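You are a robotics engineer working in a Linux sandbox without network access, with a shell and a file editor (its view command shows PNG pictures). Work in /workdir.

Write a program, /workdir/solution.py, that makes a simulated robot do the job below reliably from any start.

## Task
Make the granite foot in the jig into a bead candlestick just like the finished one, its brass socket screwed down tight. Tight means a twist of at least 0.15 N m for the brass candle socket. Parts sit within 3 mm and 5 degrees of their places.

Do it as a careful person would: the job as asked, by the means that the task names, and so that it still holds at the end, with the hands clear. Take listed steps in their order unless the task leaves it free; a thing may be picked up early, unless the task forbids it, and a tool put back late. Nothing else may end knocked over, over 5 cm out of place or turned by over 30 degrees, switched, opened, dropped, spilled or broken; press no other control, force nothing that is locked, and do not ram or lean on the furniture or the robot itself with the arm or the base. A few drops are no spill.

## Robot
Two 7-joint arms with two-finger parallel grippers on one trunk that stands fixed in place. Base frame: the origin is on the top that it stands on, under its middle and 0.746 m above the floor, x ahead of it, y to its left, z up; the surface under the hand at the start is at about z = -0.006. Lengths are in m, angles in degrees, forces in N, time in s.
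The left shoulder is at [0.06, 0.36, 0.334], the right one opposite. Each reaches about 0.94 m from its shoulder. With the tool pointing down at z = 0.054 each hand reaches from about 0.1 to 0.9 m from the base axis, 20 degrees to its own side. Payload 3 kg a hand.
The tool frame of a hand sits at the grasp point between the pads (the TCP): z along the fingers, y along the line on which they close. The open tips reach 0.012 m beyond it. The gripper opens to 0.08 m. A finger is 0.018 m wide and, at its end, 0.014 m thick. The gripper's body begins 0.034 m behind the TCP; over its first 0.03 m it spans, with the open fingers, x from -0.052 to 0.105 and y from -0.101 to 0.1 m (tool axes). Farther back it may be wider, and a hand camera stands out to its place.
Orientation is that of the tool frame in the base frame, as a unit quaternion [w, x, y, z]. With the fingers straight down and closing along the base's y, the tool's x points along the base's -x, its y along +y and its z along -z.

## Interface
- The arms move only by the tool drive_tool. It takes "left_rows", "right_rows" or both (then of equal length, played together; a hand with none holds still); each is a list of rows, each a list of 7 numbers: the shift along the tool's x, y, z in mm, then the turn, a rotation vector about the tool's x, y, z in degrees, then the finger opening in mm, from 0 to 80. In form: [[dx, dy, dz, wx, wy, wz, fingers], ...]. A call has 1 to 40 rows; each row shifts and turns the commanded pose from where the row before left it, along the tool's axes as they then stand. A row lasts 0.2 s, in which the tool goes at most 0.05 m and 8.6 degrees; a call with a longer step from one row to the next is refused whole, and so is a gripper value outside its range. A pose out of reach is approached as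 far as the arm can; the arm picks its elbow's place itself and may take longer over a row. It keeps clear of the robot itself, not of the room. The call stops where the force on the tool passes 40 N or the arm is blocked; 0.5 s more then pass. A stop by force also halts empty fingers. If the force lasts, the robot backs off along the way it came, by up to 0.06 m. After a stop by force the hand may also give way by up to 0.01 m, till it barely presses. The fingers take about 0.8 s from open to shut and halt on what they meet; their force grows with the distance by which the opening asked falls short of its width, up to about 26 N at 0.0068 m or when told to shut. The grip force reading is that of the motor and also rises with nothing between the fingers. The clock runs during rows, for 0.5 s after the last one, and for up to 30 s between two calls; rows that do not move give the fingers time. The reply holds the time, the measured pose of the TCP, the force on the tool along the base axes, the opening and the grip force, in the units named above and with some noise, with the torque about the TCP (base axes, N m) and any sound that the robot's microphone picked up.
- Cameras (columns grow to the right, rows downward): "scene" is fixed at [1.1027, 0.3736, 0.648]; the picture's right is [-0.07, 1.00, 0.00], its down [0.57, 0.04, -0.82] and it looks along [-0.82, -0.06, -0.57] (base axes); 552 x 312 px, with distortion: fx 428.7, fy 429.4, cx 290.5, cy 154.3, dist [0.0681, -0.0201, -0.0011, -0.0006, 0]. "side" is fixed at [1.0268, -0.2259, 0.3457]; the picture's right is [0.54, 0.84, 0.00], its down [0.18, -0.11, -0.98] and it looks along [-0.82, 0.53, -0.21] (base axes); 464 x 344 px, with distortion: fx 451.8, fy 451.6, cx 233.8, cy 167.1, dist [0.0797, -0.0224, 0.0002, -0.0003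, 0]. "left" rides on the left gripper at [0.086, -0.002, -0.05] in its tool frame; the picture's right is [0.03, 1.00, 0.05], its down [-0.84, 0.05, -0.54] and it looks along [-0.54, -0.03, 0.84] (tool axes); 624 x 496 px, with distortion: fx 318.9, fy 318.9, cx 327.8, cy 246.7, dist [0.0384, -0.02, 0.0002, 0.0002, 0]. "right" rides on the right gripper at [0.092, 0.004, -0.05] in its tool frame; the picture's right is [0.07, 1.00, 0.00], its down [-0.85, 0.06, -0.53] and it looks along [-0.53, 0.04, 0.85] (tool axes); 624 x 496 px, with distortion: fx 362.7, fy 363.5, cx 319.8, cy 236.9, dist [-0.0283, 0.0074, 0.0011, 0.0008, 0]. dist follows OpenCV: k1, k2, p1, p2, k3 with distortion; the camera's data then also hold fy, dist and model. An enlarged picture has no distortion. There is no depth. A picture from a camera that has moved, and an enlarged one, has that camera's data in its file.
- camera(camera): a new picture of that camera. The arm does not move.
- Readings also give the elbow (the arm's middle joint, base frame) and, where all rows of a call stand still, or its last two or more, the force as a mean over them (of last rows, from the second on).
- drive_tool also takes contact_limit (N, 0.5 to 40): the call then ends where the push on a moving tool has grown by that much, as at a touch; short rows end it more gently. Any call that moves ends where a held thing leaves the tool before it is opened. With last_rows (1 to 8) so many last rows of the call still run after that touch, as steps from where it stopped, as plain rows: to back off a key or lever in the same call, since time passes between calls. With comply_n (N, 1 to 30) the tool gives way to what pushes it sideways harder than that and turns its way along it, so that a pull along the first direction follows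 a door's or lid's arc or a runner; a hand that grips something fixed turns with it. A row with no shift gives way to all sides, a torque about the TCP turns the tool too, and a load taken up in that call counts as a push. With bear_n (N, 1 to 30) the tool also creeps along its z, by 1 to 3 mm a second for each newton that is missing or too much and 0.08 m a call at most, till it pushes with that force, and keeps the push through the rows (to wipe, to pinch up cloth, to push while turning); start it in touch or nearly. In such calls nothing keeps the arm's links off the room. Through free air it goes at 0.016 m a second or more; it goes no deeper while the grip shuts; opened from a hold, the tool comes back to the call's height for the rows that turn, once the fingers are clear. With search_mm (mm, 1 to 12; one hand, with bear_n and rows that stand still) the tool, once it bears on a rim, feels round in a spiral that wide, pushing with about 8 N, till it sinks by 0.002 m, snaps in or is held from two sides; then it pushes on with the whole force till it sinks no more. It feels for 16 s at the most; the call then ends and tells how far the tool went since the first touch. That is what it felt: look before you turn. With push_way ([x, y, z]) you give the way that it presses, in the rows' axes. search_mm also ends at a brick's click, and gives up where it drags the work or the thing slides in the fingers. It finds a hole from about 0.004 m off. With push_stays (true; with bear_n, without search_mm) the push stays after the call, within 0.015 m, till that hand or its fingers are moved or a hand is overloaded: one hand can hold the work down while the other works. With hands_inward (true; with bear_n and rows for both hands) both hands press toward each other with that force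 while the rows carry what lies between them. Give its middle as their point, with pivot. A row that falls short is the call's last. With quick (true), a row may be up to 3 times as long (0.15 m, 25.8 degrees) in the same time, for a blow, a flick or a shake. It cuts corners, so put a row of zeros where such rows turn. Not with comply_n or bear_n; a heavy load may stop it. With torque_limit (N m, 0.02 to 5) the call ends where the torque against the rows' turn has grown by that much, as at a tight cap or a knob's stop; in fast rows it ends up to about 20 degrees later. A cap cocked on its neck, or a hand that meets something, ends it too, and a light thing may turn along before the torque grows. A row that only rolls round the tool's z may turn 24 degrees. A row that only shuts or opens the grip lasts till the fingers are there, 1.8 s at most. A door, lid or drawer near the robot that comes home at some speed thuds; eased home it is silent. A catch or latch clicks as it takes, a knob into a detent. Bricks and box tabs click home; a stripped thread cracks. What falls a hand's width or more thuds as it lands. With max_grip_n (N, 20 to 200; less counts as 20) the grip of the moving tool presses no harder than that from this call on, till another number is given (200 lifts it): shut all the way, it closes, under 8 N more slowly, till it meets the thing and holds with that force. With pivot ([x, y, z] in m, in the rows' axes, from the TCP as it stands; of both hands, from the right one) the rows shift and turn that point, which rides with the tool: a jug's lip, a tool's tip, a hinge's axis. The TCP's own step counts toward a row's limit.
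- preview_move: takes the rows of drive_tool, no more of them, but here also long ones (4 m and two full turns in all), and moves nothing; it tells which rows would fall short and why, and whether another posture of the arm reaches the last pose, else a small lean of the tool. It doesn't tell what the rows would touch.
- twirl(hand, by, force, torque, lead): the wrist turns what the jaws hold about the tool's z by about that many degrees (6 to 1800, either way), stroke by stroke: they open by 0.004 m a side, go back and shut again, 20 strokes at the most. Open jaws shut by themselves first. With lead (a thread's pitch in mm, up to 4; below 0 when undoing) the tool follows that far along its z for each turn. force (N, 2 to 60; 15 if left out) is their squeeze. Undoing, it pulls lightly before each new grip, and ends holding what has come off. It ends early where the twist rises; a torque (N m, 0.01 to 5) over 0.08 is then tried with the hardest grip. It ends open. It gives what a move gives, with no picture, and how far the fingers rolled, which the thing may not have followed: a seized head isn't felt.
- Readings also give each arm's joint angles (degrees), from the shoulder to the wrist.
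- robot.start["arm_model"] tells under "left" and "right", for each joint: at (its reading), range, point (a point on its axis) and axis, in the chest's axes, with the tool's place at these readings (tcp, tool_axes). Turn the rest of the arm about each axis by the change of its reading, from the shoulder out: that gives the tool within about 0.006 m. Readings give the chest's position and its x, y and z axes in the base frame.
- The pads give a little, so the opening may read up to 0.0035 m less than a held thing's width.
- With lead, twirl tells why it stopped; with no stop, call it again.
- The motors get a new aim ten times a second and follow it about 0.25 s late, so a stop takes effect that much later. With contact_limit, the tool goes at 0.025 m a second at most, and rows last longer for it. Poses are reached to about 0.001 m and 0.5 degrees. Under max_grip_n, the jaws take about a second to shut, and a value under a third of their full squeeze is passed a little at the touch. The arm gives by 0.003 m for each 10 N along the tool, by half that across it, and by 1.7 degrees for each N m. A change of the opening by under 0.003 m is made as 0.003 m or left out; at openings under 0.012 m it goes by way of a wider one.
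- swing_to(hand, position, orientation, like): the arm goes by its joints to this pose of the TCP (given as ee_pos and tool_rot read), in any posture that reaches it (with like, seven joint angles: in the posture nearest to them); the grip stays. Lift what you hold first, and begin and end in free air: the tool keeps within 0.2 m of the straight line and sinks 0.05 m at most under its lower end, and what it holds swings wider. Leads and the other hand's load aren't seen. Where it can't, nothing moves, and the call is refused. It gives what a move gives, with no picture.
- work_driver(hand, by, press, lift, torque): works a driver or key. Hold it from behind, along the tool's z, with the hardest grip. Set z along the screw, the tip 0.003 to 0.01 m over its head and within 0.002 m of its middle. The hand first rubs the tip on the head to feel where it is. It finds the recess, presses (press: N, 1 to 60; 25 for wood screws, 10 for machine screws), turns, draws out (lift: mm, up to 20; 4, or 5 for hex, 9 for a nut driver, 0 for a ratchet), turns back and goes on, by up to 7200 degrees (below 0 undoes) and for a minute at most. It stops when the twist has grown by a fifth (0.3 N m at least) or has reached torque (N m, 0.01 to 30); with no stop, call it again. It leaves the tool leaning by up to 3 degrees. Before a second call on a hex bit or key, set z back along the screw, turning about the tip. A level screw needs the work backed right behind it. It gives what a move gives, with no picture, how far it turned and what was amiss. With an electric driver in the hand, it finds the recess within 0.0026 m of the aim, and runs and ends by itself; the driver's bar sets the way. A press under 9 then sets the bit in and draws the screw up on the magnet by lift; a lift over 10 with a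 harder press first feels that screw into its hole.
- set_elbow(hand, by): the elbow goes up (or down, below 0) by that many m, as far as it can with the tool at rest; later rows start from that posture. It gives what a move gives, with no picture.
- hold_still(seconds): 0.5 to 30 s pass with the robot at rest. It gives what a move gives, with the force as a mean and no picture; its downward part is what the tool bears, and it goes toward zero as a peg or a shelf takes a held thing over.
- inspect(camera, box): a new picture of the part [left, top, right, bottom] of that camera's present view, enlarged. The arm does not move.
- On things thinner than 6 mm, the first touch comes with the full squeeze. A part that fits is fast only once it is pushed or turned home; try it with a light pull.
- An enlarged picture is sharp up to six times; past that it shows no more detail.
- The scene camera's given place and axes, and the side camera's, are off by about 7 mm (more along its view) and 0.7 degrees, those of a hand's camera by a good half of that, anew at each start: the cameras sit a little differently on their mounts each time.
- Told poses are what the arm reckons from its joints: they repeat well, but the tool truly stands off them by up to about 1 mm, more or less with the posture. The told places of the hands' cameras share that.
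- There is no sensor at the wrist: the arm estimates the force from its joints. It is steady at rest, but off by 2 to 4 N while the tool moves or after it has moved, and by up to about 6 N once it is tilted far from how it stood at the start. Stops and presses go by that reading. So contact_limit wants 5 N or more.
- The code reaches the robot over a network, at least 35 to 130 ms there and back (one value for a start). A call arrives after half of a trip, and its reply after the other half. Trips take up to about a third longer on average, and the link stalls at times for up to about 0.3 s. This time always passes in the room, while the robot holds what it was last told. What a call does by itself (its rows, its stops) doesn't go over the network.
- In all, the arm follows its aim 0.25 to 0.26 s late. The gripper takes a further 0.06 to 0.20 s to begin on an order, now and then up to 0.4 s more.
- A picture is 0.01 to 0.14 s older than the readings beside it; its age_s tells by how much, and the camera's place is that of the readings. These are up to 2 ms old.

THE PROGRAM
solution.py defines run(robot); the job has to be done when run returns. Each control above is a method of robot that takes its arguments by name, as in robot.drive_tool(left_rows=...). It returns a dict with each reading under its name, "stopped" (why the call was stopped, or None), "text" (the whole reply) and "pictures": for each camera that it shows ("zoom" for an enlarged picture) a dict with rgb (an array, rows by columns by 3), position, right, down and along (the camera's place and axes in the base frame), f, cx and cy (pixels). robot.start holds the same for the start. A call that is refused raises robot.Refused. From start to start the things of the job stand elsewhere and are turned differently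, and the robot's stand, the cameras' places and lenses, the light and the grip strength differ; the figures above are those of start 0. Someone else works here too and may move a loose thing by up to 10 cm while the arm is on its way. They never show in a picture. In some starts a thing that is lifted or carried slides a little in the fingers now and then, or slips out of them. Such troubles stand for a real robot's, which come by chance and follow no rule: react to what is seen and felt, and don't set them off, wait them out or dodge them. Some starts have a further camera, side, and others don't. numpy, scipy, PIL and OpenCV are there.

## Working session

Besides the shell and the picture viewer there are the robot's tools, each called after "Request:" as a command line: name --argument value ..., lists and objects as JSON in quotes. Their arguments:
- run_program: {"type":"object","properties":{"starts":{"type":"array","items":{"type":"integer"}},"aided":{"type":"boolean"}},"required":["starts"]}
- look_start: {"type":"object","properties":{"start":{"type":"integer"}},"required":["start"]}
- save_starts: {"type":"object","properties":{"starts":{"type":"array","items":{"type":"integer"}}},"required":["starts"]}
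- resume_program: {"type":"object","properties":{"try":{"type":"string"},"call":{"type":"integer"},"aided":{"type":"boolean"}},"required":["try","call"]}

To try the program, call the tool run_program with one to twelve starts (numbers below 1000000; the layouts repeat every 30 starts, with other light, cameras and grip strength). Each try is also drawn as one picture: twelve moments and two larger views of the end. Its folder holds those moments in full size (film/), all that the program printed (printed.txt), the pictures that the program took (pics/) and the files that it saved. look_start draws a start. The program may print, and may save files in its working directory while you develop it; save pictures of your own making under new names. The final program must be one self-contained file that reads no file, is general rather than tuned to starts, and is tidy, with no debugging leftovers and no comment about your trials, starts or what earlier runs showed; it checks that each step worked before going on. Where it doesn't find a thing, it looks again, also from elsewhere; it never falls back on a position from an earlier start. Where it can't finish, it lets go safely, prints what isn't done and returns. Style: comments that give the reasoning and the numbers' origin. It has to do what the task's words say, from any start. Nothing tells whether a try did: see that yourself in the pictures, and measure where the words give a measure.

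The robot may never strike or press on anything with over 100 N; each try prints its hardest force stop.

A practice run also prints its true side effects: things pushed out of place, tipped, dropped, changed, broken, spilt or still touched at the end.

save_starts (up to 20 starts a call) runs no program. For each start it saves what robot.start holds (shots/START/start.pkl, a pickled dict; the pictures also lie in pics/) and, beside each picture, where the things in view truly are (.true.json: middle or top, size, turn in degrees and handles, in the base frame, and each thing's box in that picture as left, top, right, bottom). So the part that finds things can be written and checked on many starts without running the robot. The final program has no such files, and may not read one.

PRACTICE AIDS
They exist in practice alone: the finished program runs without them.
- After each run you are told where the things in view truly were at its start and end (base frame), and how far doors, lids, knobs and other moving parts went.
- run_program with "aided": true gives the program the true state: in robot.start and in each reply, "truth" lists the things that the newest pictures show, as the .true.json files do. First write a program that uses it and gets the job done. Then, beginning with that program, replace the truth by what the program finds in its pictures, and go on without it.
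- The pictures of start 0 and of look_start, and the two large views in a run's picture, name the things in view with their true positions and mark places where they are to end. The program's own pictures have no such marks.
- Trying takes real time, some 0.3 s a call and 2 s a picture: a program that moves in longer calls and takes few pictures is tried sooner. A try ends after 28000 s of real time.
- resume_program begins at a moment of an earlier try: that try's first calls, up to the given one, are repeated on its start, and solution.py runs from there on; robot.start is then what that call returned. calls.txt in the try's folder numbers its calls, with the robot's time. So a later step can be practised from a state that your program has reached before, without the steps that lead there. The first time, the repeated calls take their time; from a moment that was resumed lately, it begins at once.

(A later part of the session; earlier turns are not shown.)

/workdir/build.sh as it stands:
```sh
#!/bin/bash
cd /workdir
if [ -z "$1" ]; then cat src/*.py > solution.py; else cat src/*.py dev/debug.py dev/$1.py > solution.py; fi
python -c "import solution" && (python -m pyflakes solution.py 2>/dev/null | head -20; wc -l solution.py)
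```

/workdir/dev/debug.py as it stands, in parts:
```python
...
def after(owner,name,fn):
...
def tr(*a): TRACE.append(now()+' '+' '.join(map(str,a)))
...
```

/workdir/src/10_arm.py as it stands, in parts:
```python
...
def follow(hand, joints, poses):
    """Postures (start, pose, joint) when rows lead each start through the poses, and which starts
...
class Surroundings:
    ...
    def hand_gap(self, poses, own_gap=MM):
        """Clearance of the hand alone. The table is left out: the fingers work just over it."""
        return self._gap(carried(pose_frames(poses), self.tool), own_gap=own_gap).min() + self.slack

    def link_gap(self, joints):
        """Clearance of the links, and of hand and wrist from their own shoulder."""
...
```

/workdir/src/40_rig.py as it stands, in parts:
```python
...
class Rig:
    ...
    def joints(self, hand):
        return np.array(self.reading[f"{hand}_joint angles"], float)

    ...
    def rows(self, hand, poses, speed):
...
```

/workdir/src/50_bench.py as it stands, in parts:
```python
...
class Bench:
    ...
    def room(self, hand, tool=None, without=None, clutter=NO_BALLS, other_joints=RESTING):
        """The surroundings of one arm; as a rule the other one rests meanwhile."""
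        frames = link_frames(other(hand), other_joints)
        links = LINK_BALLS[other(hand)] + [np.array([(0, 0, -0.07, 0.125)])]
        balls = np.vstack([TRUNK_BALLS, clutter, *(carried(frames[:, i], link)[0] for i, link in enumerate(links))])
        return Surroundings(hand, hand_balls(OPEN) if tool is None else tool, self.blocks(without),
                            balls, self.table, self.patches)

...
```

Request:
run_program --starts '[210,211,212,213,214,215,216,217,218,219,220,221]'

```text
start 210: the program ran to its end; ended at 925 s after 483 calls; force stops 0; side effects: none; picture: runs/052_start210/film.png
truly, at the start (base frame, m): teal clay bead middle [0.192, 0.188, 0.008], turned 170.0 degrees; cream clay bead middle [0.317, 0.585, 0.004], turned 0.0 degrees; red clay bead middle [0.42, 0.464, 0.009], turned 79.0 degrees; yellow clay bead middle [0.409, 0.684, 0.006], turned 34.0 degrees; blue clay bead middle [0.455, 0.231, 0.006], turned 123.0 degrees; enamel drip pan middle [0.39, 0.615, 0.0], turned 54.0 degrees; brass candle socket middle [0.376, 0.386, 0.009], turned 82.0 degrees; finished candlestick middle [0.55, 0.485, 0.085], turned -102.0 degrees; granite foot middle [0.29, 0.421, 0.082], turned -91.0 degrees; green clay bead middle [0.22, 0.556, 0.009], turned -110.0 degrees; sample sign middle [0.559, 0.644, 0.015], turned -76.0 degrees; purple clay bead middle [0.253, 0.708, 0.008], turned -86.0 degrees; letter o block middle [0.383, -0.135, 0.006], turned -86.0 degrees; letter d block middle [0.475, -0.205, 0.006], turned -100.0 degrees; letter y block middle [0.308, -0.134, 0.006], turned -91.0 degrees; letter s block middle [0.377, -0.22, 0.007], turned -92.0 degrees
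truly, at the end (base frame, m): teal clay bead middle [0.29, 0.421, 0.043], turned -167.0 degrees; cream clay bead middle [0.29, 0.422, 0.066], turned -21.0 degrees; red clay bead middle [0.29, 0.421, 0.09], turned 35.0 degrees; yellow clay bead middle [0.29, 0.422, 0.116], turned 23.0 degrees; blue clay bead middle [0.29, 0.422, 0.138], turned 158.0 degrees; enamel drip pan middle [0.29, 0.422, 0.155], turned 28.0 degrees; brass candle socket middle [0.29, 0.421, 0.171], turned 81.0 degrees
The candlestick is built and its socket is tight.

start 211: the program ran to its end; ended at 861 s after 463 calls; force stops 0; side effects: none; picture: runs/052_start211/film.png
truly, at the start (base frame, m): teal clay bead middle [0.391, 0.459, 0.007], turned -63.0 degrees; cream clay bead middle [0.493, 0.277, 0.004], turned 41.0 degrees; red clay bead middle [0.372, 0.29, 0.008], turned 174.0 degrees; yellow clay bead middle [0.342, 0.749, 0.005], turned -111.0 degrees; blue clay bead middle [0.299, 0.208, 0.005], turned 7.0 degrees; enamel drip pan middle [0.426, 0.592, 0.0], turned -23.0 degrees; brass candle socket middle [0.197, 0.288, 0.008], turned -73.0 degrees; granite foot middle [0.268, 0.405, 0.078], turned -92.0 degrees; green clay bead middle [0.175, 0.549, 0.008], turned -52.0 degrees; finished candlestick middle [0.585, 0.478, 0.081], turned -68.0 degrees; letter o block middle [0.403, -0.139, 0.016], turned -78.0 degrees; sample sign middle [0.515, 0.658, 0.014], turned -128.0 degrees; purple clay bead middle [0.227, 0.714, 0.007], turned -80.0 degrees
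truly, at the end (base frame, m): teal clay bead middle [0.269, 0.405, 0.04], turned -91.0 degrees; cream clay bead middle [0.269, 0.405, 0.062], turned 62.0 degrees; red clay bead middle [0.269, 0.406, 0.086], turned 179.0 degrees; yellow clay bead middle [0.269, 0.406, 0.11], turned -73.0 degrees; blue clay bead middle [0.269, 0.406, 0.132], turned 33.0 degrees; enamel drip pan middle [0.269, 0.406, 0.147], turned 75.0 degrees; brass candle socket middle [0.268, 0.405, 0.163], turned -15.0 degrees
Setback: the hand touched something on its way down to the socket part.
Setback: the right hand fell short of its aim.
Setback: the right hand fell short of its aim.
The candlestick is built and its socket is tight.

start 212: the program ran to its end; ended at 871 s after 412 calls; force stops 0; side effects: none; picture: runs/052_start212/film.png
truly, at the start (base frame, m): teal clay bead middle [0.12, -0.167, 0.013], turned 72.0 degrees; cream clay bead middle [0.111, 0.001, 0.01], turned -92.0 degrees; red clay bead middle [0.123, -0.056, 0.015], turned 139.0 degrees; yellow clay bead middle [0.327, -0.139, 0.011], turned 143.0 degrees; blue clay bead middle [0.155, 0.147, 0.011], turned -7.0 degrees; enamel drip pan middle [0.378, 0.129, 0.005], turned 158.0 degrees; brass candle socket middle [0.209, -0.098, 0.015], turned 51.0 degrees; swift leaflet middle [0.505, -0.595, 0.122], turned 50.0 degrees; sample sign middle [0.224, -0.366, 0.019], turned 132.0 degrees; purple clay bead middle [0.423, -0.12, 0.013], turned -165.0 degrees; green clay bead middle [0.411, -0.01, 0.015], turned 139.0 degrees
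truly, at the end (base frame, m): teal clay bead middle [0.219, 0.027, 0.05], turned 12.0 degrees; cream clay bead middle [0.219, 0.026, 0.074], turned -64.0 degrees; red clay bead middle [0.219, 0.026, 0.099], turned 136.0 degrees; yellow clay bead middle [0.219, 0.026, 0.126], turned 132.0 degrees; blue clay bead middle [0.219, 0.026, 0.149], turned -22.0 degrees; enamel drip pan middle [0.219, 0.026, 0.166], turned 167.0 degrees; brass candle socket middle [0.219, 0.026, 0.183], turned 96.0 degrees
The candlestick is built and its socket is tight.

start 213: the program ran to its end; ended at 891 s after 426 calls; force stops 0; side effects: none; picture: runs/052_start213/film.png
truly, at the start (base frame, m): teal clay bead middle [0.232, -0.205, 0.008], turned -136.0 degrees; cream clay bead middle [0.375, -0.387, 0.005], turned -88.0 degrees; red clay bead middle [0.164, -0.233, 0.01], turned 174.0 degrees; yellow clay bead middle [0.189, -0.087, 0.006], turned -2.0 degrees; blue clay bead middle [0.29, -0.394, 0.006], turned 116.0 degrees; enamel drip pan middle [0.493, -0.236, 0.001], turned 29.0 degrees; brass candle socket middle [0.375, -0.18, 0.01], turned 132.0 degrees; finished candlestick middle [0.389, -0.535, 0.083], turned 161.0 degrees; sample sign middle [0.281, -0.57, 0.014], turned 117.0 degrees; purple clay bead middle [0.546, -0.484, 0.008], turned 106.0 degrees; green clay bead middle [0.463, -0.306, 0.01], turned 86.0 degrees; granite foot middle [0.325, -0.268, 0.081], turned 136.0 degrees; swift leaflet middle [0.589, -0.882, 0.121], turned 38.0 degrees
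truly, at the end (base frame, m): teal clay bead middle [0.325, -0.268, 0.043], turned -172.0 degrees; cream clay bead middle [0.325, -0.268, 0.065], turned -82.0 degrees; red clay bead middle [0.324, -0.269, 0.089], turned 132.0 degrees; yellow clay bead middle [0.324, -0.269, 0.114], turned -36.0 degrees; blue clay bead middle [0.324, -0.269, 0.136], turned 143.0 degrees; enamel drip pan middle [0.325, -0.269, 0.152], turned 45.0 degrees; brass candle socket middle [0.325, -0.268, 0.168], turned -108.0 degrees
Setback: the teal part is no longer where it was seen.
The candlestick is built and its socket is tight.

start 214: the program ran to its end; ended at 983 s after 466 calls; force stops 0; side effects: none; picture: runs/052_start214/film.png
truly, at the start (base frame, m): teal clay bead middle [0.193, -0.091, 0.004], turned 70.0 degrees; cream clay bead middle [0.047, -0.078, 0.002], turned 180.0 degrees; red clay bead middle [0.243, -0.054, 0.006], turned 99.0 degrees; yellow clay bead middle [0.222, 0.048, 0.003], turned -118.0 degrees; blue clay bead middle [0.068, 0.199, 0.002], turned -21.0 degrees; enamel drip pan middle [-0.076, -0.122, -0.003], turned 123.0 degrees; brass candle socket middle [0.06, 0.075, 0.006], turned 72.0 degrees; letter e block middle [0.578, 0.346, 0.003], turned 51.0 degrees; letter y block middle [0.525, 0.399, 0.003], turned 44.0 degrees; letter h block middle [0.575, 0.447, 0.003], turned 39.0 degrees; letter d block middle [0.67, 0.361, 0.004], turned 33.0 degrees; letter s block middle [0.522, 0.501, 0.007], turned -137.0 degrees; letter o block middle [0.468, 0.465, 0.003], turned 45.0 degrees; letter a block middle [0.645, 0.502, 0.004], turned 40.0 degrees; letter d block middle [0.581, 0.579, 0.004], turned -110.0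 degrees; letter d block middle [0.451, 0.59, 0.004], turned 39.0 degrees
truly, at the end (base frame, m): teal clay bead middle [0.147, -0.009, 0.039], turned 66.0 degrees; cream clay bead middle [0.147, -0.009, 0.062], turned 172.0 degrees; red clay bead middle [0.147, -0.009, 0.086], turned 89.0 degrees; yellow clay bead middle [0.147, -0.008, 0.111], turned 175.0 degrees; blue clay bead middle [0.147, -0.008, 0.133], turned 45.0 degrees; enamel drip pan middle [0.147, -0.008, 0.149], turned 91.0 degrees; brass candle socket middle [0.148, -0.008, 0.165], turned 79.0 degrees
The candlestick is built and its socket is tight.

start 215: the program ran to its end; ended at 5833 s after 2611 calls; force stops 0; side effects: none; picture: runs/052_start215/film.png
truly, at the start (base frame, m): teal clay bead middle [0.339, -0.428, 0.006], turned 91.0 degrees; cream clay bead middle [0.318, -0.337, 0.003], turned 48.0 degrees; red clay bead middle [0.604, -0.156, 0.008], turned 114.0 degrees; yellow clay bead middle [0.234, -0.289, 0.004], turned 27.0 degrees; blue clay bead middle [0.221, -0.191, 0.004], turned -14.0 degrees; enamel drip pan middle [0.432, -0.056, -0.001], turned 94.0 degrees; brass candle socket middle [0.266, -0.174, 0.007], turned 141.0 degrees; finished candlestick middle [0.492, -0.491, 0.083], turned 180.0 degrees; sample sign middle [0.399, -0.536, 0.011], turned 126.0 degrees; granite foot middle [0.401, -0.248, 0.08], turned 142.0 degrees; green clay bead middle [0.549, -0.318, 0.008], turned 148.0 degrees; purple clay bead middle [0.655, -0.391, 0.006], turned 125.0 degrees
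truly, at the end (base frame, m): teal clay bead middle [0.401, -0.248, 0.041], turned 63.0 degrees; cream clay bead middle [0.401, -0.248, 0.064], turned 93.0 degrees; red clay bead middle [0.402, -0.248, 0.088], turned 44.0 degrees; yellow clay bead middle [0.147, -0.311, 0.004], turned 28.0 degrees; blue clay bead middle [0.221, -0.191, 0.004], turned -14.0 degrees; enamel drip pan middle [0.432, -0.056, -0.001], turned 94.0 degrees; brass candle socket middle [0.266, -0.174, 0.007], turned 141.0 degrees
Setback: the fingers shut to 0 mm, which is not the yellow part's width.
Setback: could not get into place to grip the yellow part: the arm would not get through.
Setback: could not get into place to grip the yellow part: the arm would not get through.
Setback: could not get into place to grip the yellow part: the left arm would not swing there.
Setback: could not get into place to grip the yellow part: the left arm would not swing there.
Setback: could not get into place to grip the yellow part: the arm would not get through.
Setback: could not get into place to grip the yellow part: the arm would not get through.
Setback: could not get into place to grip the yellow part: the arm would not get through.
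Setback: could not get into place to grip the yellow part: the arm would not get through.
Setback: could not get into place to grip the yellow part: the right arm would not swing there.
Setback: could not get into place to grip the yellow part: the left arm would not swing there.
Setback: could not get into place to grip the yellow part: the right arm would not swing there.
Setback: could not get into place to grip the yellow part: the right arm would not swing there.
Setback: could not get into place to grip the yellow part: there is no free way for the left arm.
Setback: could not get into place to grip the yellow part: the arm would not get through.
Setback: could not get into place to grip the yellow part: the arm would not get through.
Setback: could not get into place to grip the yellow part: the arm would not get through.
Setback: could not get into place to grip the yellow part: the left arm would not swing there.
Setback: could not get into place to grip the yellow part: the right arm would not swing there.
Setback: could not get into place to grip the yellow part: the left arm would not swing there.
Setback: could not get into place to grip the yellow part: the left arm would not swing there.
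Setback: could not get into place to grip the yellow part: the left arm would not swing there.
Setback: could not get into place to grip the yellow part: the arm would not get through.
Setback: could not get into place to grip the yellow part: the arm would not get through.
Stopped because the yellow part could not be put on. Not done: yellow, blue, pan, socket and its tightening, final check.

start 216: the program ran to its end; ended at 854 s after 416 calls; force stops 0; side effects: none; picture: runs/052_start216/film.png
truly, at the start (base frame, m): teal clay bead middle [0.361, 0.251, 0.003], turned 38.0 degrees; cream clay bead middle [0.306, -0.253, 0.001], turned -27.0 degrees; red clay bead middle [0.339, 0.082, 0.005], turned -59.0 degrees; yellow clay bead middle [0.338, -0.093, 0.002], turned -80.0 degrees; blue clay bead middle [0.271, -0.198, 0.002], turned 89.0 degrees; enamel drip pan middle [0.094, -0.066, -0.004], turned -102.0 degrees; brass candle socket middle [0.279, 0.076, 0.005], turned -122.0 degrees; finished candlestick middle [0.54, -0.068, 0.085], turned -111.0 degrees; sample sign middle [0.526, 0.145, 0.01], turned -61.0 degrees; swift leaflet middle [0.562, 0.534, 0.134], turned 174.0 degrees; purple clay bead middle [0.262, 0.286, 0.003], turned -94.0 degrees
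truly, at the end (base frame, m): teal clay bead middle [0.232, -0.048, 0.036], turned 31.0 degrees; cream clay bead middle [0.232, -0.048, 0.057], turned -88.0 degrees; red clay bead middle [0.232, -0.048, 0.08], turned -82.0 degrees; yellow clay bead middle [0.232, -0.047, 0.104], turned -131.0 degrees; blue clay bead middle [0.232, -0.048, 0.124], turned 42.0 degrees; enamel drip pan middle [0.232, -0.048, 0.14], turned -75.0 degrees; brass candle socket middle [0.231, -0.047, 0.155], turned -37.0 degrees
Setback: the fingers shut to 0 mm, which is not the yellow part's width.
The candlestick is built and its socket is tight.

start 217: the program ran to its end; ended at 814 s after 407 calls; force stops 0; side effects: none; picture: runs/052_start217/film.png
truly, at the start (base frame, m): teal clay bead middle [0.293, 0.085, 0.004], turned -38.0 degrees; cream clay bead middle [0.156, 0.103, 0.001], turned -21.0 degrees; red clay bead middle [0.474, -0.134, 0.005], turned -127.0 degrees; yellow clay bead middle [0.473, 0.077, 0.002], turned -8.0 degrees; blue clay bead middle [0.409, -0.18, 0.002], turned 76.0 degrees; enamel drip pan middle [0.318, 0.204, -0.004], turned 122.0 degrees; brass candle socket middle [0.114, -0.106, 0.005], turned 21.0 degrees; finished candlestick middle [0.558, -0.049, 0.085], turned -77.0 degrees; sample sign middle [0.571, 0.211, 0.011], turned -46.0 degrees; letter o block middle [0.424, -0.603, 0.002], turned -72.0 degrees; letter d block middle [0.536, -0.643, 0.003], turned -92.0 degrees; letter y block middle [0.337, -0.6, 0.003], turned -87.0 degrees; letter s block middle [0.45, -0.689, 0.001], turned -68.0 degrees; granite foot middle [0.282, -0.047, 0.08], turned -87.0 degrees
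truly, at the end (base frame, m): teal clay bead middle [0.282, -0.048, 0.04], turned -17.0 degrees; cream clay bead middle [0.282, -0.047, 0.063], turned -86.0 degrees; red clay bead middle [0.282, -0.048, 0.089], turned -62.0 degrees; yellow clay bead middle [0.282, -0.047, 0.115], turned -16.0 degrees; blue clay bead middle [0.283, -0.048, 0.137], turned 79.0 degrees; enamel drip pan middle [0.283, -0.048, 0.154], turned 142.0 degrees; brass candle socket middle [0.283, -0.047, 0.171], turned 6.0 degrees
The candlestick is built and its socket is tight.

start 218: the program ran to its end; ended at 874 s after 435 calls; force stops 0; side effects: none; picture: runs/052_start218/film.png
truly, at the start (base frame, m): teal clay bead middle [0.116, -0.237, 0.005], turned -2.0 degrees; cream clay bead middle [0.343, -0.219, 0.002], turned 137.0 degrees; red clay bead middle [0.25, -0.207, 0.007], turned 116.0 degrees; yellow clay bead middle [0.451, -0.276, 0.003], turned 120.0 degrees; blue clay bead middle [0.322, 0.037, 0.003], turned 82.0 degrees; enamel drip pan middle [0.177, 0.195, -0.002], turned 20.0 degrees; brass candle socket middle [0.304, -0.189, 0.006], turned 67.0 degrees; finished candlestick middle [0.516, -0.041, 0.085], turned -56.0 degrees; letter o block middle [0.369, -0.622, 0.009], turned 45.0 degrees; sample sign middle [0.569, 0.149, 0.012], turned -102.0 degrees; letter d block middle [0.454, -0.724, 0.003], turned -140.0 degrees; letter s block middle [0.337, -0.713, 0.012], turned -94.0 degrees; letter y block middle [0.265, -0.64, 0.003], turned -93.0 degrees; granite foot middle [0.266, -0.084, 0.08], turned -93.0 degrees; letter h block middle [0.262, -0.709, 0.003], turned -98.0 degrees; letter e block middle [0.192, -0.595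, 0.004], turned -75.0 degrees
truly, at the end (base frame, m): teal clay bead middle [0.267, -0.085, 0.041], turned -23.0 degrees; cream clay bead middle [0.267, -0.085, 0.064], turned 163.0 degrees; red clay bead middle [0.266, -0.085, 0.089], turned -132.0 degrees; yellow clay bead middle [0.266, -0.084, 0.115], turned 169.0 degrees; blue clay bead middle [0.266, -0.085, 0.137], turned 110.0 degrees; enamel drip pan middle [0.266, -0.085, 0.154], turned 63.0 degrees; brass candle socket middle [0.267, -0.084, 0.17], turned -109.0 degrees
The candlestick is built and its socket is tight.

start 219: the program ran to its end; ended at 685 s after 366 calls; force stops 0; side effects: none; picture: runs/052_start219/film.png
truly, at the start (base frame, m): teal clay bead middle [0.318, -0.02, 0.005], turned -50.0 degrees; cream clay bead middle [0.474, -0.078, 0.003], turned 25.0 degrees; red clay bead middle [0.254, -0.182, 0.007], turned -44.0 degrees; yellow clay bead middle [0.519, -0.348, 0.004], turned -18.0 degrees; blue clay bead middle [0.454, -0.315, 0.004], turned -63.0 degrees; enamel drip pan middle [0.319, -0.237, -0.002], turned -6.0 degrees; brass candle socket middle [0.581, -0.066, 0.007], turned 169.0 degrees; green clay bead middle [0.52, -0.282, 0.007], turned 178.0 degrees; purple clay bead middle [0.627, -0.369, 0.005], turned -169.0 degrees; sample sign middle [0.431, -0.566, 0.012], turned 121.0 degrees; finished candlestick middle [0.213, -0.418, 0.09], turned 117.0 degrees; granite foot middle [0.407, -0.179, 0.076], turned 141.0 degrees
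truly, at the end (base frame, m): teal clay bead middle [0.407, -0.178, 0.039], turned -133.0 degrees; cream clay bead middle [0.407, -0.178, 0.061], turned 7.0 degrees; red clay bead middle [0.407, -0.179, 0.084], turned -58.0 degrees; yellow clay bead middle [0.407, -0.179, 0.108], turned 26.0 degrees; blue clay bead middle [0.407, -0.179, 0.129], turned -23.0 degrees; enamel drip pan middle [0.407, -0.179, 0.144], turned -15.0 degrees; brass candle socket middle [0.406, -0.179, 0.16], turned -132.0 degrees
The candlestick is built and its socket is tight.

start 220: the program ran to its end; ended at 937 s after 453 calls; force stops 0; side effects: none; picture: runs/052_start220/film.png
truly, at the start (base frame, m): teal clay bead middle [0.387, -0.461, 0.011], turned -170.0 degrees; cream clay bead middle [0.542, -0.349, 0.008], turned -78.0 degrees; red clay bead middle [0.248, -0.321, 0.013], turned -157.0 degrees; yellow clay bead middle [0.209, -0.257, 0.009], turned 42.0 degrees; blue clay bead middle [0.282, -0.381, 0.009], turned -134.0 degrees; enamel drip pan middle [0.432, -0.11, 0.003], turned 21.0 degrees; brass candle socket middle [0.307, -0.174, 0.012], turned -172.0 degrees; sample sign middle [0.306, -0.55, 0.018], turned -157.0 degrees; finished candlestick middle [0.178, -0.474, 0.091], turned 160.0 degrees; green clay bead middle [0.526, -0.284, 0.013], turned 180.0 degrees; granite foot middle [0.359, -0.262, 0.088], turned 137.0 degrees; purple clay bead middle [0.621, -0.475, 0.011], turned 136.0 degrees
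truly, at the end (base frame, m): teal clay bead middle [0.358, -0.262, 0.047], turned -149.0 degrees; cream clay bead middle [0.359, -0.262, 0.071], turned -61.0 degrees; red clay bead middle [0.359, -0.262, 0.096], turned -168.0 degrees; yellow clay bead middle [0.359, -0.262, 0.122], turned 93.0 degrees; blue clay bead middle [0.359, -0.262, 0.145], turned -109.0 degrees; enamel drip pan middle [0.359, -0.262, 0.162], turned 19.0 degrees; brass candle socket middle [0.359, -0.262, 0.178], turned 96.0 degrees
Setback: the socket part stopped 1.3 mm past the rod's tip.
Setback: the socket part stopped 0.2 mm past the rod's tip.
The candlestick is built and its socket is tight.

start 221: the program ran to its end; ended at 1146 s after 684 calls; force stops 0; side effects: none; picture: runs/052_start221/film.png
truly, at the start (base frame, m): teal clay bead middle [0.089, -0.067, 0.006], turned 65.0 degrees; cream clay bead middle [0.061, 0.064, 0.003], turned -180.0 degrees; red clay bead middle [0.04, -0.088, 0.008], turned 62.0 degrees; yellow clay bead middle [0.361, -0.195, 0.004], turned -118.0 degrees; blue clay bead middle [0.215, 0.095, 0.004], turned 171.0 degrees; enamel drip pan middle [0.251, 0.234, -0.001], turned -153.0 degrees; brass candle socket middle [0.446, 0.039, 0.007], turned -125.0 degrees; finished candlestick middle [0.543, 0.061, 0.089], turned -79.0 degrees; sample sign middle [0.395, 0.247, 0.013], turned -61.0 degrees
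truly, at the end (base frame, m): teal clay bead middle [0.223, 0.001, 0.041], turned 6.0 degrees; cream clay bead middle [0.223, 0.001, 0.064], turned -164.0 degrees; red clay bead middle [0.223, 0.001, 0.089], turned 47.0 degrees; yellow clay bead middle [0.223, 0.001, 0.114], turned -104.0 degrees; blue clay bead middle [0.223, 0.002, 0.137], turned 135.0 degrees; enamel drip pan middle [0.223, 0.002, 0.153], turned 46.0 degrees; brass candle socket middle [0.223, 0.001, 0.169], turned 73.0 degrees
Setback: the yellow part is no longer where it was seen.
Setback: the yellow part is no longer where it was seen.
Setback: the yellow part is no longer where it was seen.
The candlestick is built and its socket is tight.
```

View /workdir/runs/052_start215/film.png

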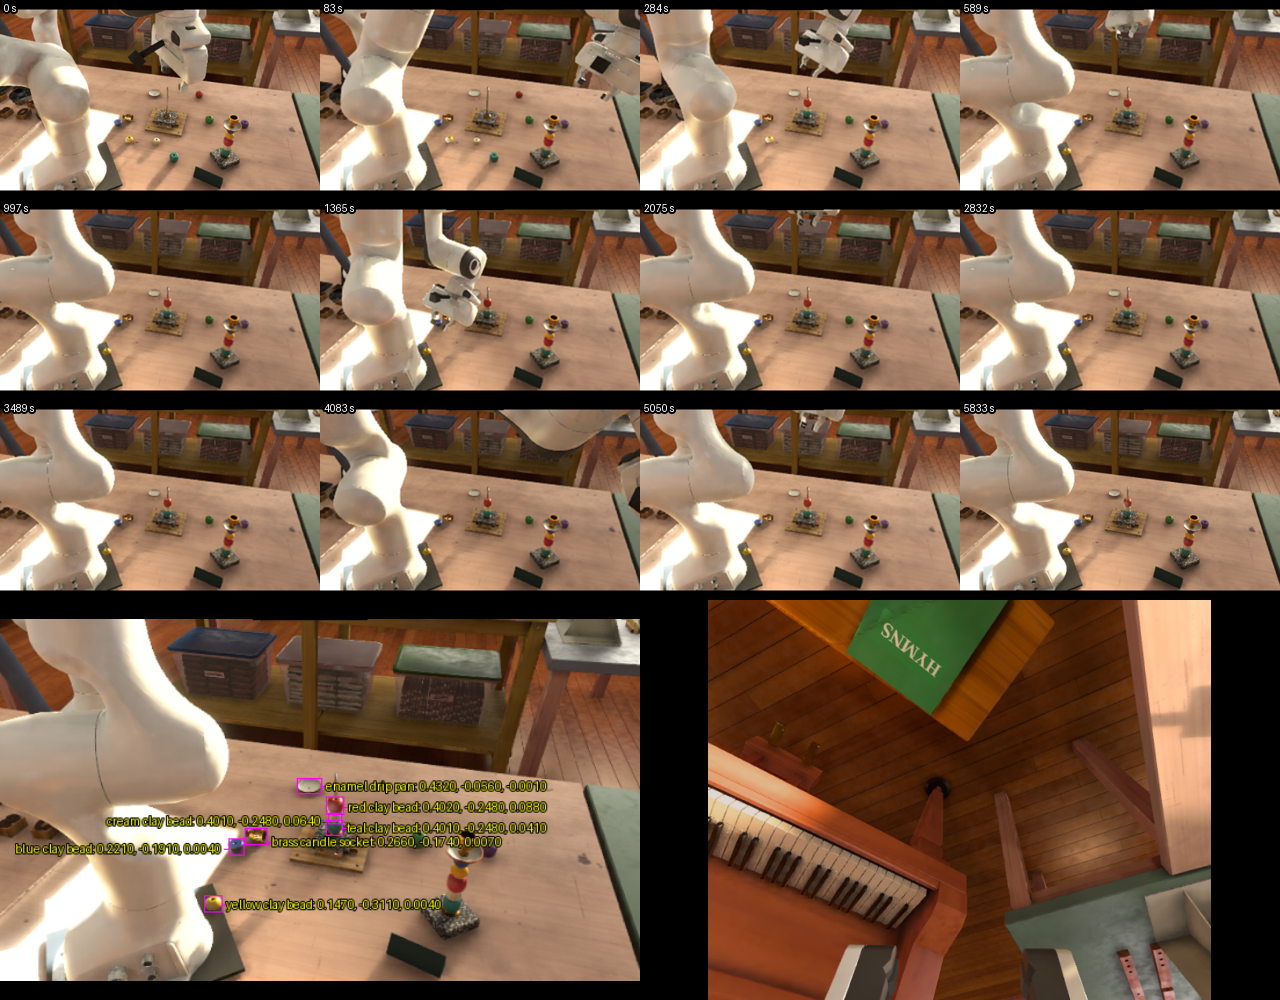

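```bash
cd /workdir && ls runs/052_start215 runs/052_start215/pics | head -20; wc -l runs/052_start215/calls.txt; sed -n 215,330p runs/052_start215/calls.txt | cut -c1-170; cat dev/hard.py | head -60; cat dev/resume.py; cat dev/resume.cfg
```

```text
runs/052_start215:
calls.txt
film
film.png
pics
printed.txt
solution.py

runs/052_start215/pics:
000_left.json
000_left.png
000_right.json
000_right.png
000_scene.json
000_scene.png
000_side.json
000_side.png
001_left.json
001_left.png
002_right.json
2511 runs/052_start215/calls.txt
215 364.7 s swing_to
216 366.3 s swing_to
217 366.4 s preview_move
218 368.4 s swing_to
219 369.8 s swing_to
220 369.8 s preview_move
221 373.0 s swing_to
222 375.7 s swing_to
223 375.8 s preview_move
224 377.7 s swing_to
225 380.3 s swing_to
226 383.4 s swing_to
227 386.6 s swing_to
228 388.7 s swing_to
229 390.6 s swing_to
230 392.5 s swing_to
231 392.6 s preview_move
232 394.8 s swing_to
233 396.2 s swing_to
234 396.2 s preview_move
235 398.0 s swing_to
236 399.6 s swing_to
237 399.6 s preview_move
238 412.9 s swing_to
239 414.9 s swing_to
240 417.6 s swing_to
241 419.6 s swing_to
242 422.1 s swing_to
243 424.8 s swing_to
244 427.3 s swing_to
245 430.5 s swing_to
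246 432.8 s swing_to
247 432.9 s preview_move
248 434.2 s swing_to
249 436.2 s swing_to
250 439.6 s swing_to
251 442.0 s swing_to
252 445.1 s swing_to
253 447.9 s swing_to
254 450.1 s swing_to
255 451.9 s swing_to
256 453.5 s swing_to
257 453.5 s preview_move
258 454.9 s swing_to
259 456.9 s swing_to
260 459.1 s swing_to
261 461.4 s swing_to
262 463.2 s swing_to
263 465.5 s swing_to
264 468.9 s swing_to
265 470.7 s swing_to
266 472.1 s swing_to
267 474.6 s swing_to
268 478.0 s swing_to
269 480.2 s swing_to
270 480.2 s preview_move
271 482.8 s swing_to
272 484.6 s swing_to
273 487.6 s swing_to
274 489.6 s swing_to
275 493.7 s swing_to
276 496.7 s swing_to
277 498.8 s swing_to
278 498.9 s preview_move
279 500.8 s swing_to
280 503.8 s swing_to
281 503.9 s preview_move
282 506.1 s swing_to
283 506.2 s inspect
284 506.3 s inspect
285 506.4 s inspect
286 506.4 s inspect
287 508.0 s inspect
288 529.2 s swing_to
289 532.6 s swing_to
290 535.3 s swing_to
291 538.8 s swing_to
292 542.1 s swing_to
293 545.1 s swing_to
294 545.2 s preview_move
295 546.7 s swing_to
296 548.9 s swing_to
297 550.6 s swing_to
298 552.2 s swing_to
299 554.1 s swing_to
300 556.9 s swing_to
301 558.7 s swing_to
302 561.0 s swing_to
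303 563.7 s swing_to
304 566.9 s swing_to
305 568.9 s swing_to
306 570.9 s swing_to
307 571.0 s preview_move
308 573.7 s swing_to
309 576.2 s swing_to
310 578.7 s swing_to
311 582.4 s swing_to
312 584.3 s swing_to
313 587.2 s swing_to
314 589.3 s swing_to
315 591.1 s swing_to
316 591.2 s preview_move
317 593.1 s swing_to
318 595.8 s swing_to
319 597.7 s swing_to
320 600.3 s swing_to
321 603.8 s swing_to
322 606.2 s swing_to
323 608.8 s swing_to
324 610.6 s swing_to
325 613.9 s swing_to
326 616.0 s swing_to
327 618.0 s swing_to
328 618.1 s preview_move
329 620.4 s swing_to
330 621.3 s swing_to
from fake import *
def from_run(run,stack):
    L=getlog(run)['log']; T=L[-1]['truth']
    B,_=builder(1); b=B.bench
    l=[l for l in open(f"/workdir/runs/{run}/trace.txt") if 'foot scale' in l][0].split()
    sc=b.scale=float(l[3]); b.table=float(l[5]); b.jig_yaw=float(l[7])
    b.post=Body('post',POST,at_height(T['foot']['centre'],b.table+(SLAB_HEIGHT+PLATE_HEIGHT+POST.height/2)*sc),UP,sc)
    S=T['sample']; b.sample=Body('sample',CROWN,at_height(S['centre'],S['foot_top_z'][1]-0.02),UP,1)
    b.sample_yaw=S.get('yaw',0)
    b.middle,b.patches=b.post.middle,[(b.post.middle,WORK_RADIUS)]
    b.loose={}
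    for f in getlog(run)['fits']:
        if f[1] in T and f[1] in SHAPES and f[1] not in stack and f[-1]>0.4 and apart(f[3],T[f[1]]['centre'])<0.005: b.loose[f[1]]=Body(f[1],SHAPES[f[1]],f[3],f[4],sc)
    for n in stack: b.stack.append(B.seated(n))
    b.ever_taken=[at_height(x.middle,b.table) for x in b.loose.values()]
    return B
ALL='teal cream red yellow blue pan socket'.split()
def show(B,n,k=14,slack=0):
    seen=[]
    for o in B.rig.workable(B.grip_options(B.bench.loose[n],NO_BALLS,slack),afresh=True):
        if any(joint_distance(o.joints,j)<ALIKE for j in seen): continue
        seen.append(o.joints); room=B.bench.room(o.hand); t0=time.time()
        try: w=len(find_way(room,RESTING,o.joints,[],B.rig.rng))
        except Setback: w='NO'
        print(o.hand,'%.1f'%o.cost,'tilt',tilt(o),'fetch' if o.detail else '',o.joints.round().astype(int),'above',o.above,'gap %.0f'%(room.gap(o.joints[None])[0]*1e3),'way',w,'%.0fs'%(time.time()-t0),flush=True)
        if len(seen)==k: break
if __name__=='__main__':
    show(from_run(sys.argv[1],ALL[:ALL.index(sys.argv[2])]),sys.argv[2])
def _run(robot):
    import re
    cfg=eval(open('/workdir/dev/resume.cfg').read())
    D=pickle.load(open(f"/workdir/runs/{cfg['run']}/log.pkl",'rb')); L=D['log']; T=L[-1]['truth']
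    B=Builder(robot); b=B.bench
    for e in L:
        if e['err'] is not None: B.rig.mount_error[e['hand']]=e['err']
    l=[l for l in open(f"/workdir/runs/{cfg['run']}/trace.txt") if 'foot scale' in l][0].split()
    sc=b.scale=float(l[3]); b.table=float(l[5]); b.jig_yaw=float(l[7])
    b.post=Body('post',POST,at_height(T['foot']['centre'],b.table+(SLAB_HEIGHT+PLATE_HEIGHT+POST.height/2)*sc),UP,sc)
    S=T['sample']; b.sample=Body('sample',CROWN,at_height(S['centre'],S['foot_top_z'][1]-0.02),UP,1)
    b.sample_yaw=S.get('yaw',0)
    b.middle,b.patches=b.post.middle,[(b.post.middle,WORK_RADIUS)]
    for h in HANDS: B.rig.opening[h]=B.rig.width(h)
    for n in cfg['stack']: b.stack.append(B.seated(n))
    try: exec(cfg['do'],{**globals(),**locals()})
    except Exception: traceback.print_exc()
    B.finish()
dict(run='044_start100',stack=['teal','cream'],do=open('/workdir/dev/exp_askew.py').read())
```

```bash
cd /workdir && cat dev/debug.py | cut -c1-220; cat dev/full.py | cut -c1-220; cat dev/fake.py | cut -c1-220; cat dev/mc.py | cut -c1-220
```

```text
# ---- dev only
import pickle, time, traceback, functools, sys
LOG=[]; TR={}; DBG={}; TRACE=[]; FITS=[]; NOWTR={}
np.set_printoptions(suppress=True,linewidth=200)
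def _kind(n): return {'enamel':'pan','brass':'socket','granite':'foot','finished':'sample','sample':'sign'}.get(n.split()[0],n.split()[0]) if any(w in n for w in ('clay bead','drip pan','candle','granite foot','sample si
def callers(n=2,skip=2):
    f=sys._getframe(skip); names=[]
    while f:
        if f.f_code.co_name not in ('enlarged','close_up','<listcomp>','<genexpr>','wrapped','run','<module>','_run','<lambda>','inspect','keep') and f.f_code.co_filename.endswith('solution.py'): names.append(f.f_code.co
        f=f.f_back
    return '<'.join(names[:n])
def _truth(rep):
    for t in rep.get('truth') or []: NOWTR[_kind(t['name'])]=t; TR.setdefault(t['name'],t)
def spy(robot):
    def keep(hand,rep):
        _truth(rep)
        p=dict(list(rep['pictures'].values())[0]); p['rgb']=cv2.imencode('.png',p['rgb'],[cv2.IMWRITE_PNG_COMPRESSION,1])[1] if not JPG else cv2.imencode('.jpg',p['rgb'],[cv2.IMWRITE_JPEG_QUALITY,95,cv2.IMWRITE_JPEG_SAMP
        rig=DBG.get('rig'); rd=rig.reading if rig else robot.start
        LOG.append(dict(tag=callers(),pic=p,hand=hand,err=rig.mount_error[hand].copy() if rig else None,t=rd['t'],
            truth=dict(NOWTR),reading={k:v for k,v in rd.items() if k.startswith(HANDS)}))
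        return rep
    _truth(robot.start)
    class R:
        def __getattr__(s,k): return getattr(robot,k)
        def camera(s,camera): return keep(camera,robot.camera(camera=camera)) if camera in HANDS else robot.camera(camera=camera)
        def inspect(s,camera,box): return keep(camera,robot.inspect(camera=camera,box=box))
    return R()
JPG=True
def after(owner,name,fn):
    old=getattr(owner,name) if isinstance(owner,type) else owner[name]
    @functools.wraps(old)
    def wrapped(*a,**k):
        r=old(*a,**k)
        try: fn(r,*a,**k)
        except Exception as e: TRACE.append('HOOK ERROR %s %r'%(name,e))
        return r
    setattr(owner,name,wrapped) if isinstance(owner,type) else owner.__setitem__(name,wrapped)
def now(): return '%d/%d'%(DBG['rig'].reading['t'] if 'rig' in DBG else 0,len(LOG))
def tr(*a): TRACE.append(now()+' '+' '.join(map(str,a)))
def mm(v): return (np.asarray(v)*1000).round(1)
def vs(b):
    t=NOWTR.get({'thread':'foot','post':'foot','collar':'foot','crown':'socket'}.get(b.name,b.name))
    if not t: return ''
    if b.name in ('thread','post','sample','crown'): return 'err %s'%mm(b.at(1)-np.r_[t['centre'][:2],t['foot_top_z'][1]])
    return 'err %s'%mm(b.middle-t['centre'])
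def bs(b): return '%s at %s axis %s s %.3f %s'%(b.name,mm(b.middle),b.axis.round(2),b.scale,vs(b))
after(Rig,'__init__',lambda r,s,*a:DBG.update(rig=s))
after(Bench,'__init__',lambda r,s,*a:DBG.update(bench=s))
after(Builder,'__init__',lambda r,s,*a:DBG.update(builder=s))
after(Rig,'enlarged',lambda r,*a:setattr(r,'idx',len(LOG)-1))
after(Rig,'calibrate',lambda r,s,h,*a:tr('cal',h,mm(s.mount_error[h])))
def _fit(r,views,*a,**k):
    b,f=r; FITS.append(([getattr(v,'idx',-1) for v in views],b.name,b.shape.profile,b.middle.copy(),b.axis.copy(),b.scale,f)); tr('fit',callers(2,3),FITS[-1][0],'found %.2f'%f,bs(b))
after(globals(),'fit_body',_fit)
def _call(r,s,control,**k):
    _truth(s.reading); DBG['n']=DBG.get('n',0)+1
    h=k.get('hand') or next((h for h in HANDS if h+'_rows' in k),'left')
    if r or s.reading.get('heard') or control=='twirl' or 'contact_limit' in k or 'max_grip_n' in k or 'bear_n' in k:
        tr(' ',control,callers(2,3),'at',mm(s.pose(h)[0]),'w %.1f'%(s.width(h)*1000),'g',s.reading[h+'_gripper_force'],'F',s.reading[h+'_wrist_force'],(r or '')[:70],s.reading.get('heard') or '',s.reading.get('fingers ro
after(Rig,'call',_call)
def _sw(r,s,h,j):
    if not r: tr('!! missed swing',h,j.round(),'now',s.joints(h).round())
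after(Rig,'swing',_sw)
def _go(o,s,opts,purpose):
    R=o.poses[-1][1]
    tr('went',purpose,o.hand,'cost %.1f'%o.cost,'tilt %.0f'%np.degrees(np.arctan2(R[2,0],-R[2,2])),o.detail if not isinstance(o.detail,Body) else '',o.joints.round(),'gap %.1f'%(o.room.hand_gap(o.poses)*1e3),'above %.2f'
after(Bench,'go',_go)
def _sb(s,m): Exception.__init__(s,m); tr('!!',callers(2,2),str(m)[:250])
Setback.__init__=_sb
def dump():
    pickle.dump(dict(log=LOG,truth=TR,fits=FITS),open('log.pkl','wb')); open('trace.txt','w').write('\n'.join(TRACE)+'\n')
after(Bench,'measure_foot',lambda r,s:tr('foot scale %.3f table %.4f yaw %d'%(s.scale,s.table,s.jig_yaw),NOWTR.get('foot')))
after(Bench,'read_candlestick',lambda r,s,*a:tr('sample',[b.name+'+-'[int(b.axis[2]<0)] for b in r]))
after(Bench,'scan',lambda r,s,*a:tr('scan','%.2f'%r[0]))
after(Bench,'clutter_in',lambda r,s,*a:tr('clutter',len(r)))
after(Builder,'add',lambda r,s,n:tr('== added',n))
after(globals(),'colour_match',lambda r,v,b:callers(1,3) in ('scan','candidates','confirm') or tr('   colour',b.name,'%.2f'%r))
_run=run
def run(robot):
    t0=time.time()
    try: _run(spy(robot))
    except Exception: traceback.print_exc()
    dump(); print('real',round(time.time()-t0),'cpu',round(time.process_time()),now())
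STEPS=16
TW=[]
after(Rig,'twist',lambda r,s,h:TW.append(r))
after(Builder,'swing_socket',lambda r,s,*a:tr('twist %.2f'%(TW[-2]-TW[-1])))
from common import *
import time
src()
np.set_printoptions(suppress=True,linewidth=200)
def layout(s):
    T={kind(n):t for n,t in truth(s).items() if any(w in n for w in ('clay bead','drip pan','candle','granite foot','sample sign'))}
    try: T={**json.load(open('/workdir/dev/extra.json')).get(str(s),{}),**T}
    except FileNotFoundError: pass
    return T
def builder(s):
    T=layout(s); st=load(s)
    if 'foot' not in T: return None,T
    class R:
        start=st
        def camera(self,camera): return st
    B=Builder(R()); b=B.bench; f=T['foot']; b.scale=sc=f['size'][2]/0.1573
    for h in HANDS: st[h+'_joint angles']=RESTING.copy()
    b.table=f['foot_top_z'][0]-PLATE_HEIGHT*sc
    b.post=Body('post',POST,at_height(f['centre'],f['foot_top_z'][1]-POST.height*sc/2),UP,sc); b.jig_yaw=f['yaw']
    S=T.get('sample',dict(centre=[2,2,0],foot_top_z=[0,.18])); b.sample=Body('sample',CROWN,at_height(S['centre'],S['foot_top_z'][1]-0.02),UP,1)
    b.sample_yaw=S.get('yaw',0)
    b.middle,b.patches=b.post.middle,[(b.post.middle,WORK_RADIUS)]
    for n in SHAPES:
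        if n in T: b.loose[n]=Body(n,SHAPES[n],np.array(T[n]['centre']),UP if n!='socket' else -heading(T[n]['yaw']),sc)
    b.ever_taken=[at_height(x.middle,b.table) for x in b.loose.values()]
    return B,T
def tilt(o): R=o.poses[-1][1]; return round(np.degrees(np.arctan2(R[2,0],-R[2,2])))
if __name__=='__main__':
  for s in eval(sys.argv[1]):
    B,T=builder(s)
    if not B: print(s,'no foot'); continue
    out=[];t0=time.time()
    for n in 'teal cream red yellow blue pan socket'.split():
        o=next(B.rig.workable(B.grip_options(B.bench.loose[n],NO_BALLS),afresh=True),None)
        out.append(n[:3]+(':NONE' if o is None else ':%s%d%s %.1f'%(o.hand[0],tilt(o),('' if o.detail else 'FETCH')+'/'*int(apart(o.poses[0][0],o.poses[-1][0])>.01)+'^'*int(o.above>0),o.cost)+(str(o.joints.round().astype
        B.bench.stack.append(B.seated(n)); B.bench.loose.pop(n)
    print(s,*out,'%.0fs'%(time.time()-t0),flush=True)
from hard import *
import pickle
def case(i):
    rng=np.random.default_rng(i)
    while True:
        s=int(rng.integers(30)); B,T=builder(s)
        if B and 'sample' in T and all(n in T for n in ALL): break
    b=B.bench; k=int(rng.integers(7)); n=ALL[k]
    for m in ALL[:k]: b.stack.append(B.seated(m)); b.loose.pop(m)
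    body=b.loose[n]; sh=SHAPES[n]
    ang=np.radians(rng.choice({'socket':[18,18,0,90],'pan':[90],'blue':[90,90,14],'yellow':[90,41]}.get(n,[90,90,0])))
    above=b.scale*((sh.profile-[0,sh.height/2])@[np.cos(ang),-np.sin(ang)]).max()
    body.axis=heading(rng.uniform(0,360))*np.cos(ang)+UP*np.sin(ang)
    while True:
        p=at_height(body.middle+rng.uniform(.05,.1)*heading(rng.uniform(0,360)),b.table+above)
        ball=np.array([p[0],p[1],0.0,body.radius])
        if min(k.gap(ball) for k in b.blocks(n)+TRUNK_BLOCKS+BASE_PLATES)>0.01: break
    body.middle=p
    tall=min(k.gap(ball) for k in b.candlestick_blocks()+TRUNK_BLOCKS)
    return B,s,n,tall
def solve(B,n):
    for slack in (0,4*MM):
        if slack: B.bench.patches.append((B.bench.loose[n].middle,0.2))
        failed=[]
        for o in B.rig.workable(B.grip_options(B.bench.loose[n],NO_BALLS,slack),afresh=True):
            if any(joint_distance(o.joints,j)<ALIKE for j in failed): continue
            try: find_way(B.bench.room(o.hand),RESTING,o.joints,[],B.rig.rng); return o,slack,len(failed)
            except Setback: failed.append(o.joints)
            if len(failed)==4: break
    return None,slack,len(failed)
def report(i,B,s,n,tall):
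    t0=time.time(); o,slack,f=solve(B,n); body=B.bench.loose[n]
    head='%d L%d %s %s ax %s tall %.0f'%(i,s,n,body.middle[:2].round(3),body.axis.round(1),tall*1e3)
    if o is None: print(head,'NONE noway',f,flush=True); return
    room=replace(o.room,blocks=[],slack=0); own=room.hand_gap(o.whole_way(),0)
    print(head,'OK' if own>0.012 and not f and not slack and o.cost<14 else 'HARD',o.hand[0],'c%.1f'%o.cost,'t',tilt(o),'fetch'*bool(o.detail),'slack'*bool(slack),'noway',f,'own %.0f'%(own*1e3),o.joints.round().astype(in
if __name__=='__main__':
    for i in eval(sys.argv[1]):
        c=case(i)
        if c[3]<0.075: report(i,*c)
```

```bash
cd /workdir && cat >> dev/debug.py <<'EOF'
def _cf(r,s,room,poses):
    if not r:
        track,_=follow(room.hand,s.joints(room.hand),poses)
        try: txt=s.robot.preview_move(**s.rows(room.hand,poses,1.0))['text']
        except Exception as e: txt=repr(e)
        tr('!! cannot follow',room.hand,s.joints(room.hand).round(),'goal',s.last_goal.round(),'linkgap %.1f'%(room.link_gap(track[0]).min()*1e3),'own %.1f'%(replace(room,blocks=[],slack=0).hand_gap(poses,0)*1e3),len(poses),txt[:400].replace('\n',' '))
after(Rig,'can_follow',_cf)
EOF
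cat dev/full.py > dev/short.py; echo "STEPS=4" >> dev/short.py; ./build.sh short
```

```text
2299 solution.py
```

Request:
run_program --starts '[215]' --aided true

```text
start 215: the program ran to its end; ended at 768 s after 398 calls; force stops 0; side effects: none; picture: runs/053_start215/film.png
truly, at the start (base frame, m): teal clay bead middle [0.339, -0.428, 0.006], turned 91.0 degrees; cream clay bead middle [0.318, -0.337, 0.003], turned 48.0 degrees; red clay bead middle [0.604, -0.156, 0.008], turned 114.0 degrees; yellow clay bead middle [0.234, -0.289, 0.004], turned 27.0 degrees; blue clay bead middle [0.221, -0.191, 0.004], turned -14.0 degrees; enamel drip pan middle [0.432, -0.056, -0.001], turned 94.0 degrees; brass candle socket middle [0.266, -0.174, 0.007], turned 141.0 degrees; finished candlestick middle [0.492, -0.491, 0.083], turned 180.0 degrees; sample sign middle [0.399, -0.536, 0.011], turned 126.0 degrees; granite foot middle [0.401, -0.248, 0.08], turned 142.0 degrees; green clay bead middle [0.549, -0.318, 0.008], turned 148.0 degrees; purple clay bead middle [0.655, -0.391, 0.006], turned 125.0 degrees
truly, at the end (base frame, m): teal clay bead middle [0.401, -0.248, 0.041], turned 54.0 degrees; cream clay bead middle [0.401, -0.247, 0.064], turned 90.0 degrees; red clay bead middle [0.401, -0.248, 0.088], turned 107.0 degrees; yellow clay bead middle [0.401, -0.247, 0.113], turned 94.0 degrees; blue clay bead middle [0.401, -0.247, 0.135], turned -40.0 degrees; enamel drip pan middle [0.401, -0.247, 0.151], turned -180.0 degrees; brass candle socket middle [0.401, -0.248, 0.167], turned -167.0 degrees
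Setback: the red part is no longer where it was seen.
The candlestick is built and its socket is tight.
real 1009 cpu 163 767/143
```

```bash
cd /workdir && sed -n 180,214p runs/052_start215/calls.txt | cut -c1-60 | paste - - - ; echo "dict(run='053_start215',stack=['teal','cream','red'],do='B.add(\"yellow\")')" > dev/resume.cfg; (cat dev/full.py dev/resume.py; echo "STEPS=3") > dev/res.py; ./build.sh res
```

```text
180 278.6 s drive_tool	181 279.8 s drive_tool	182 284.1 s drive_tool
183 285.9 s drive_tool	184 286.0 s inspect	185 288.0 s swing_to
186 288.1 s inspect	187 288.2 s inspect	188 288.2 s inspect
189 288.3 s inspect	190 289.9 s inspect	191 310.9 s swing_to
192 313.6 s swing_to	193 316.6 s swing_to	194 318.8 s swing_to
195 321.5 s swing_to	196 323.5 s swing_to	197 324.6 s swing_to
198 324.7 s preview_move	199 328.0 s drive_tool	200 328.1 s inspect
201 329.4 s drive_tool	202 332.6 s drive_tool	203 335.0 s drive_tool
204 336.4 s drive_tool	205 338.9 s drive_tool	206 341.1 s swing_to
207 343.8 s swing_to	208 343.8 s inspect	209 343.9 s inspect
210 344.0 s inspect	211 344.0 s inspect	212 345.3 s inspect
213 345.9 s inspect	214 363.4 s swing_to	
2317 solution.py
```

Request:
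resume_program --try "052_start215" --call 207 --aided true

```text
start 215: the program ran to its end; ended at 1036 s after 358 calls; force stops 0; side effects: none; picture: runs/054_start215/film.png
truly, at the start (base frame, m): teal clay bead middle [0.339, -0.428, 0.006], turned 91.0 degrees; cream clay bead middle [0.318, -0.337, 0.003], turned 48.0 degrees; red clay bead middle [0.604, -0.156, 0.008], turned 114.0 degrees; yellow clay bead middle [0.234, -0.289, 0.004], turned 27.0 degrees; blue clay bead middle [0.221, -0.191, 0.004], turned -14.0 degrees; enamel drip pan middle [0.432, -0.056, -0.001], turned 94.0 degrees; brass candle socket middle [0.266, -0.174, 0.007], turned 141.0 degrees; finished candlestick middle [0.492, -0.491, 0.083], turned 180.0 degrees; sample sign middle [0.399, -0.536, 0.011], turned 126.0 degrees; granite foot middle [0.401, -0.248, 0.08], turned 142.0 degrees; green clay bead middle [0.549, -0.318, 0.008], turned 148.0 degrees; purple clay bead middle [0.655, -0.391, 0.006], turned 125.0 degrees
truly, at the end (base frame, m): teal clay bead middle [0.401, -0.248, 0.041], turned 63.0 degrees; cream clay bead middle [0.401, -0.248, 0.064], turned 93.0 degrees; red clay bead middle [0.402, -0.248, 0.088], turned 44.0 degrees; yellow clay bead middle [0.147, -0.311, 0.004], turned 28.0 degrees; blue clay bead middle [0.221, -0.191, 0.004], turned -14.0 degrees; enamel drip pan middle [0.432, -0.056, -0.001], turned 94.0 degrees; brass candle socket middle [0.266, -0.174, 0.007], turned 141.0 degrees
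Setback: could not get into place to grip the yellow part: the arm would not get through.
Setback: could not get into place to grip the yellow part: the left arm would not swing there.
Setback: could not get into place to grip the yellow part: the left arm would not swing there.
Traceback (most recent call last):
  File "solution.py", line 2314, in _run
    try: exec(cfg['do'],{**globals(),**locals()})
         ~~~~^^^^^^^^^^^^^^^^^^^^^^^^^^^^^^^^^^^^
  File "<string>", line 1, in <module>
  File "solution.py", line 2237, in wrapped
    r=old(*a,**k)
  File "solution.py", line 2078, in add
    raise GivenUp(f"the {name} part could not be put on")
<run_path>.GivenUp: the yellow part could not be put on
real 553 cpu 121 1035/27
```

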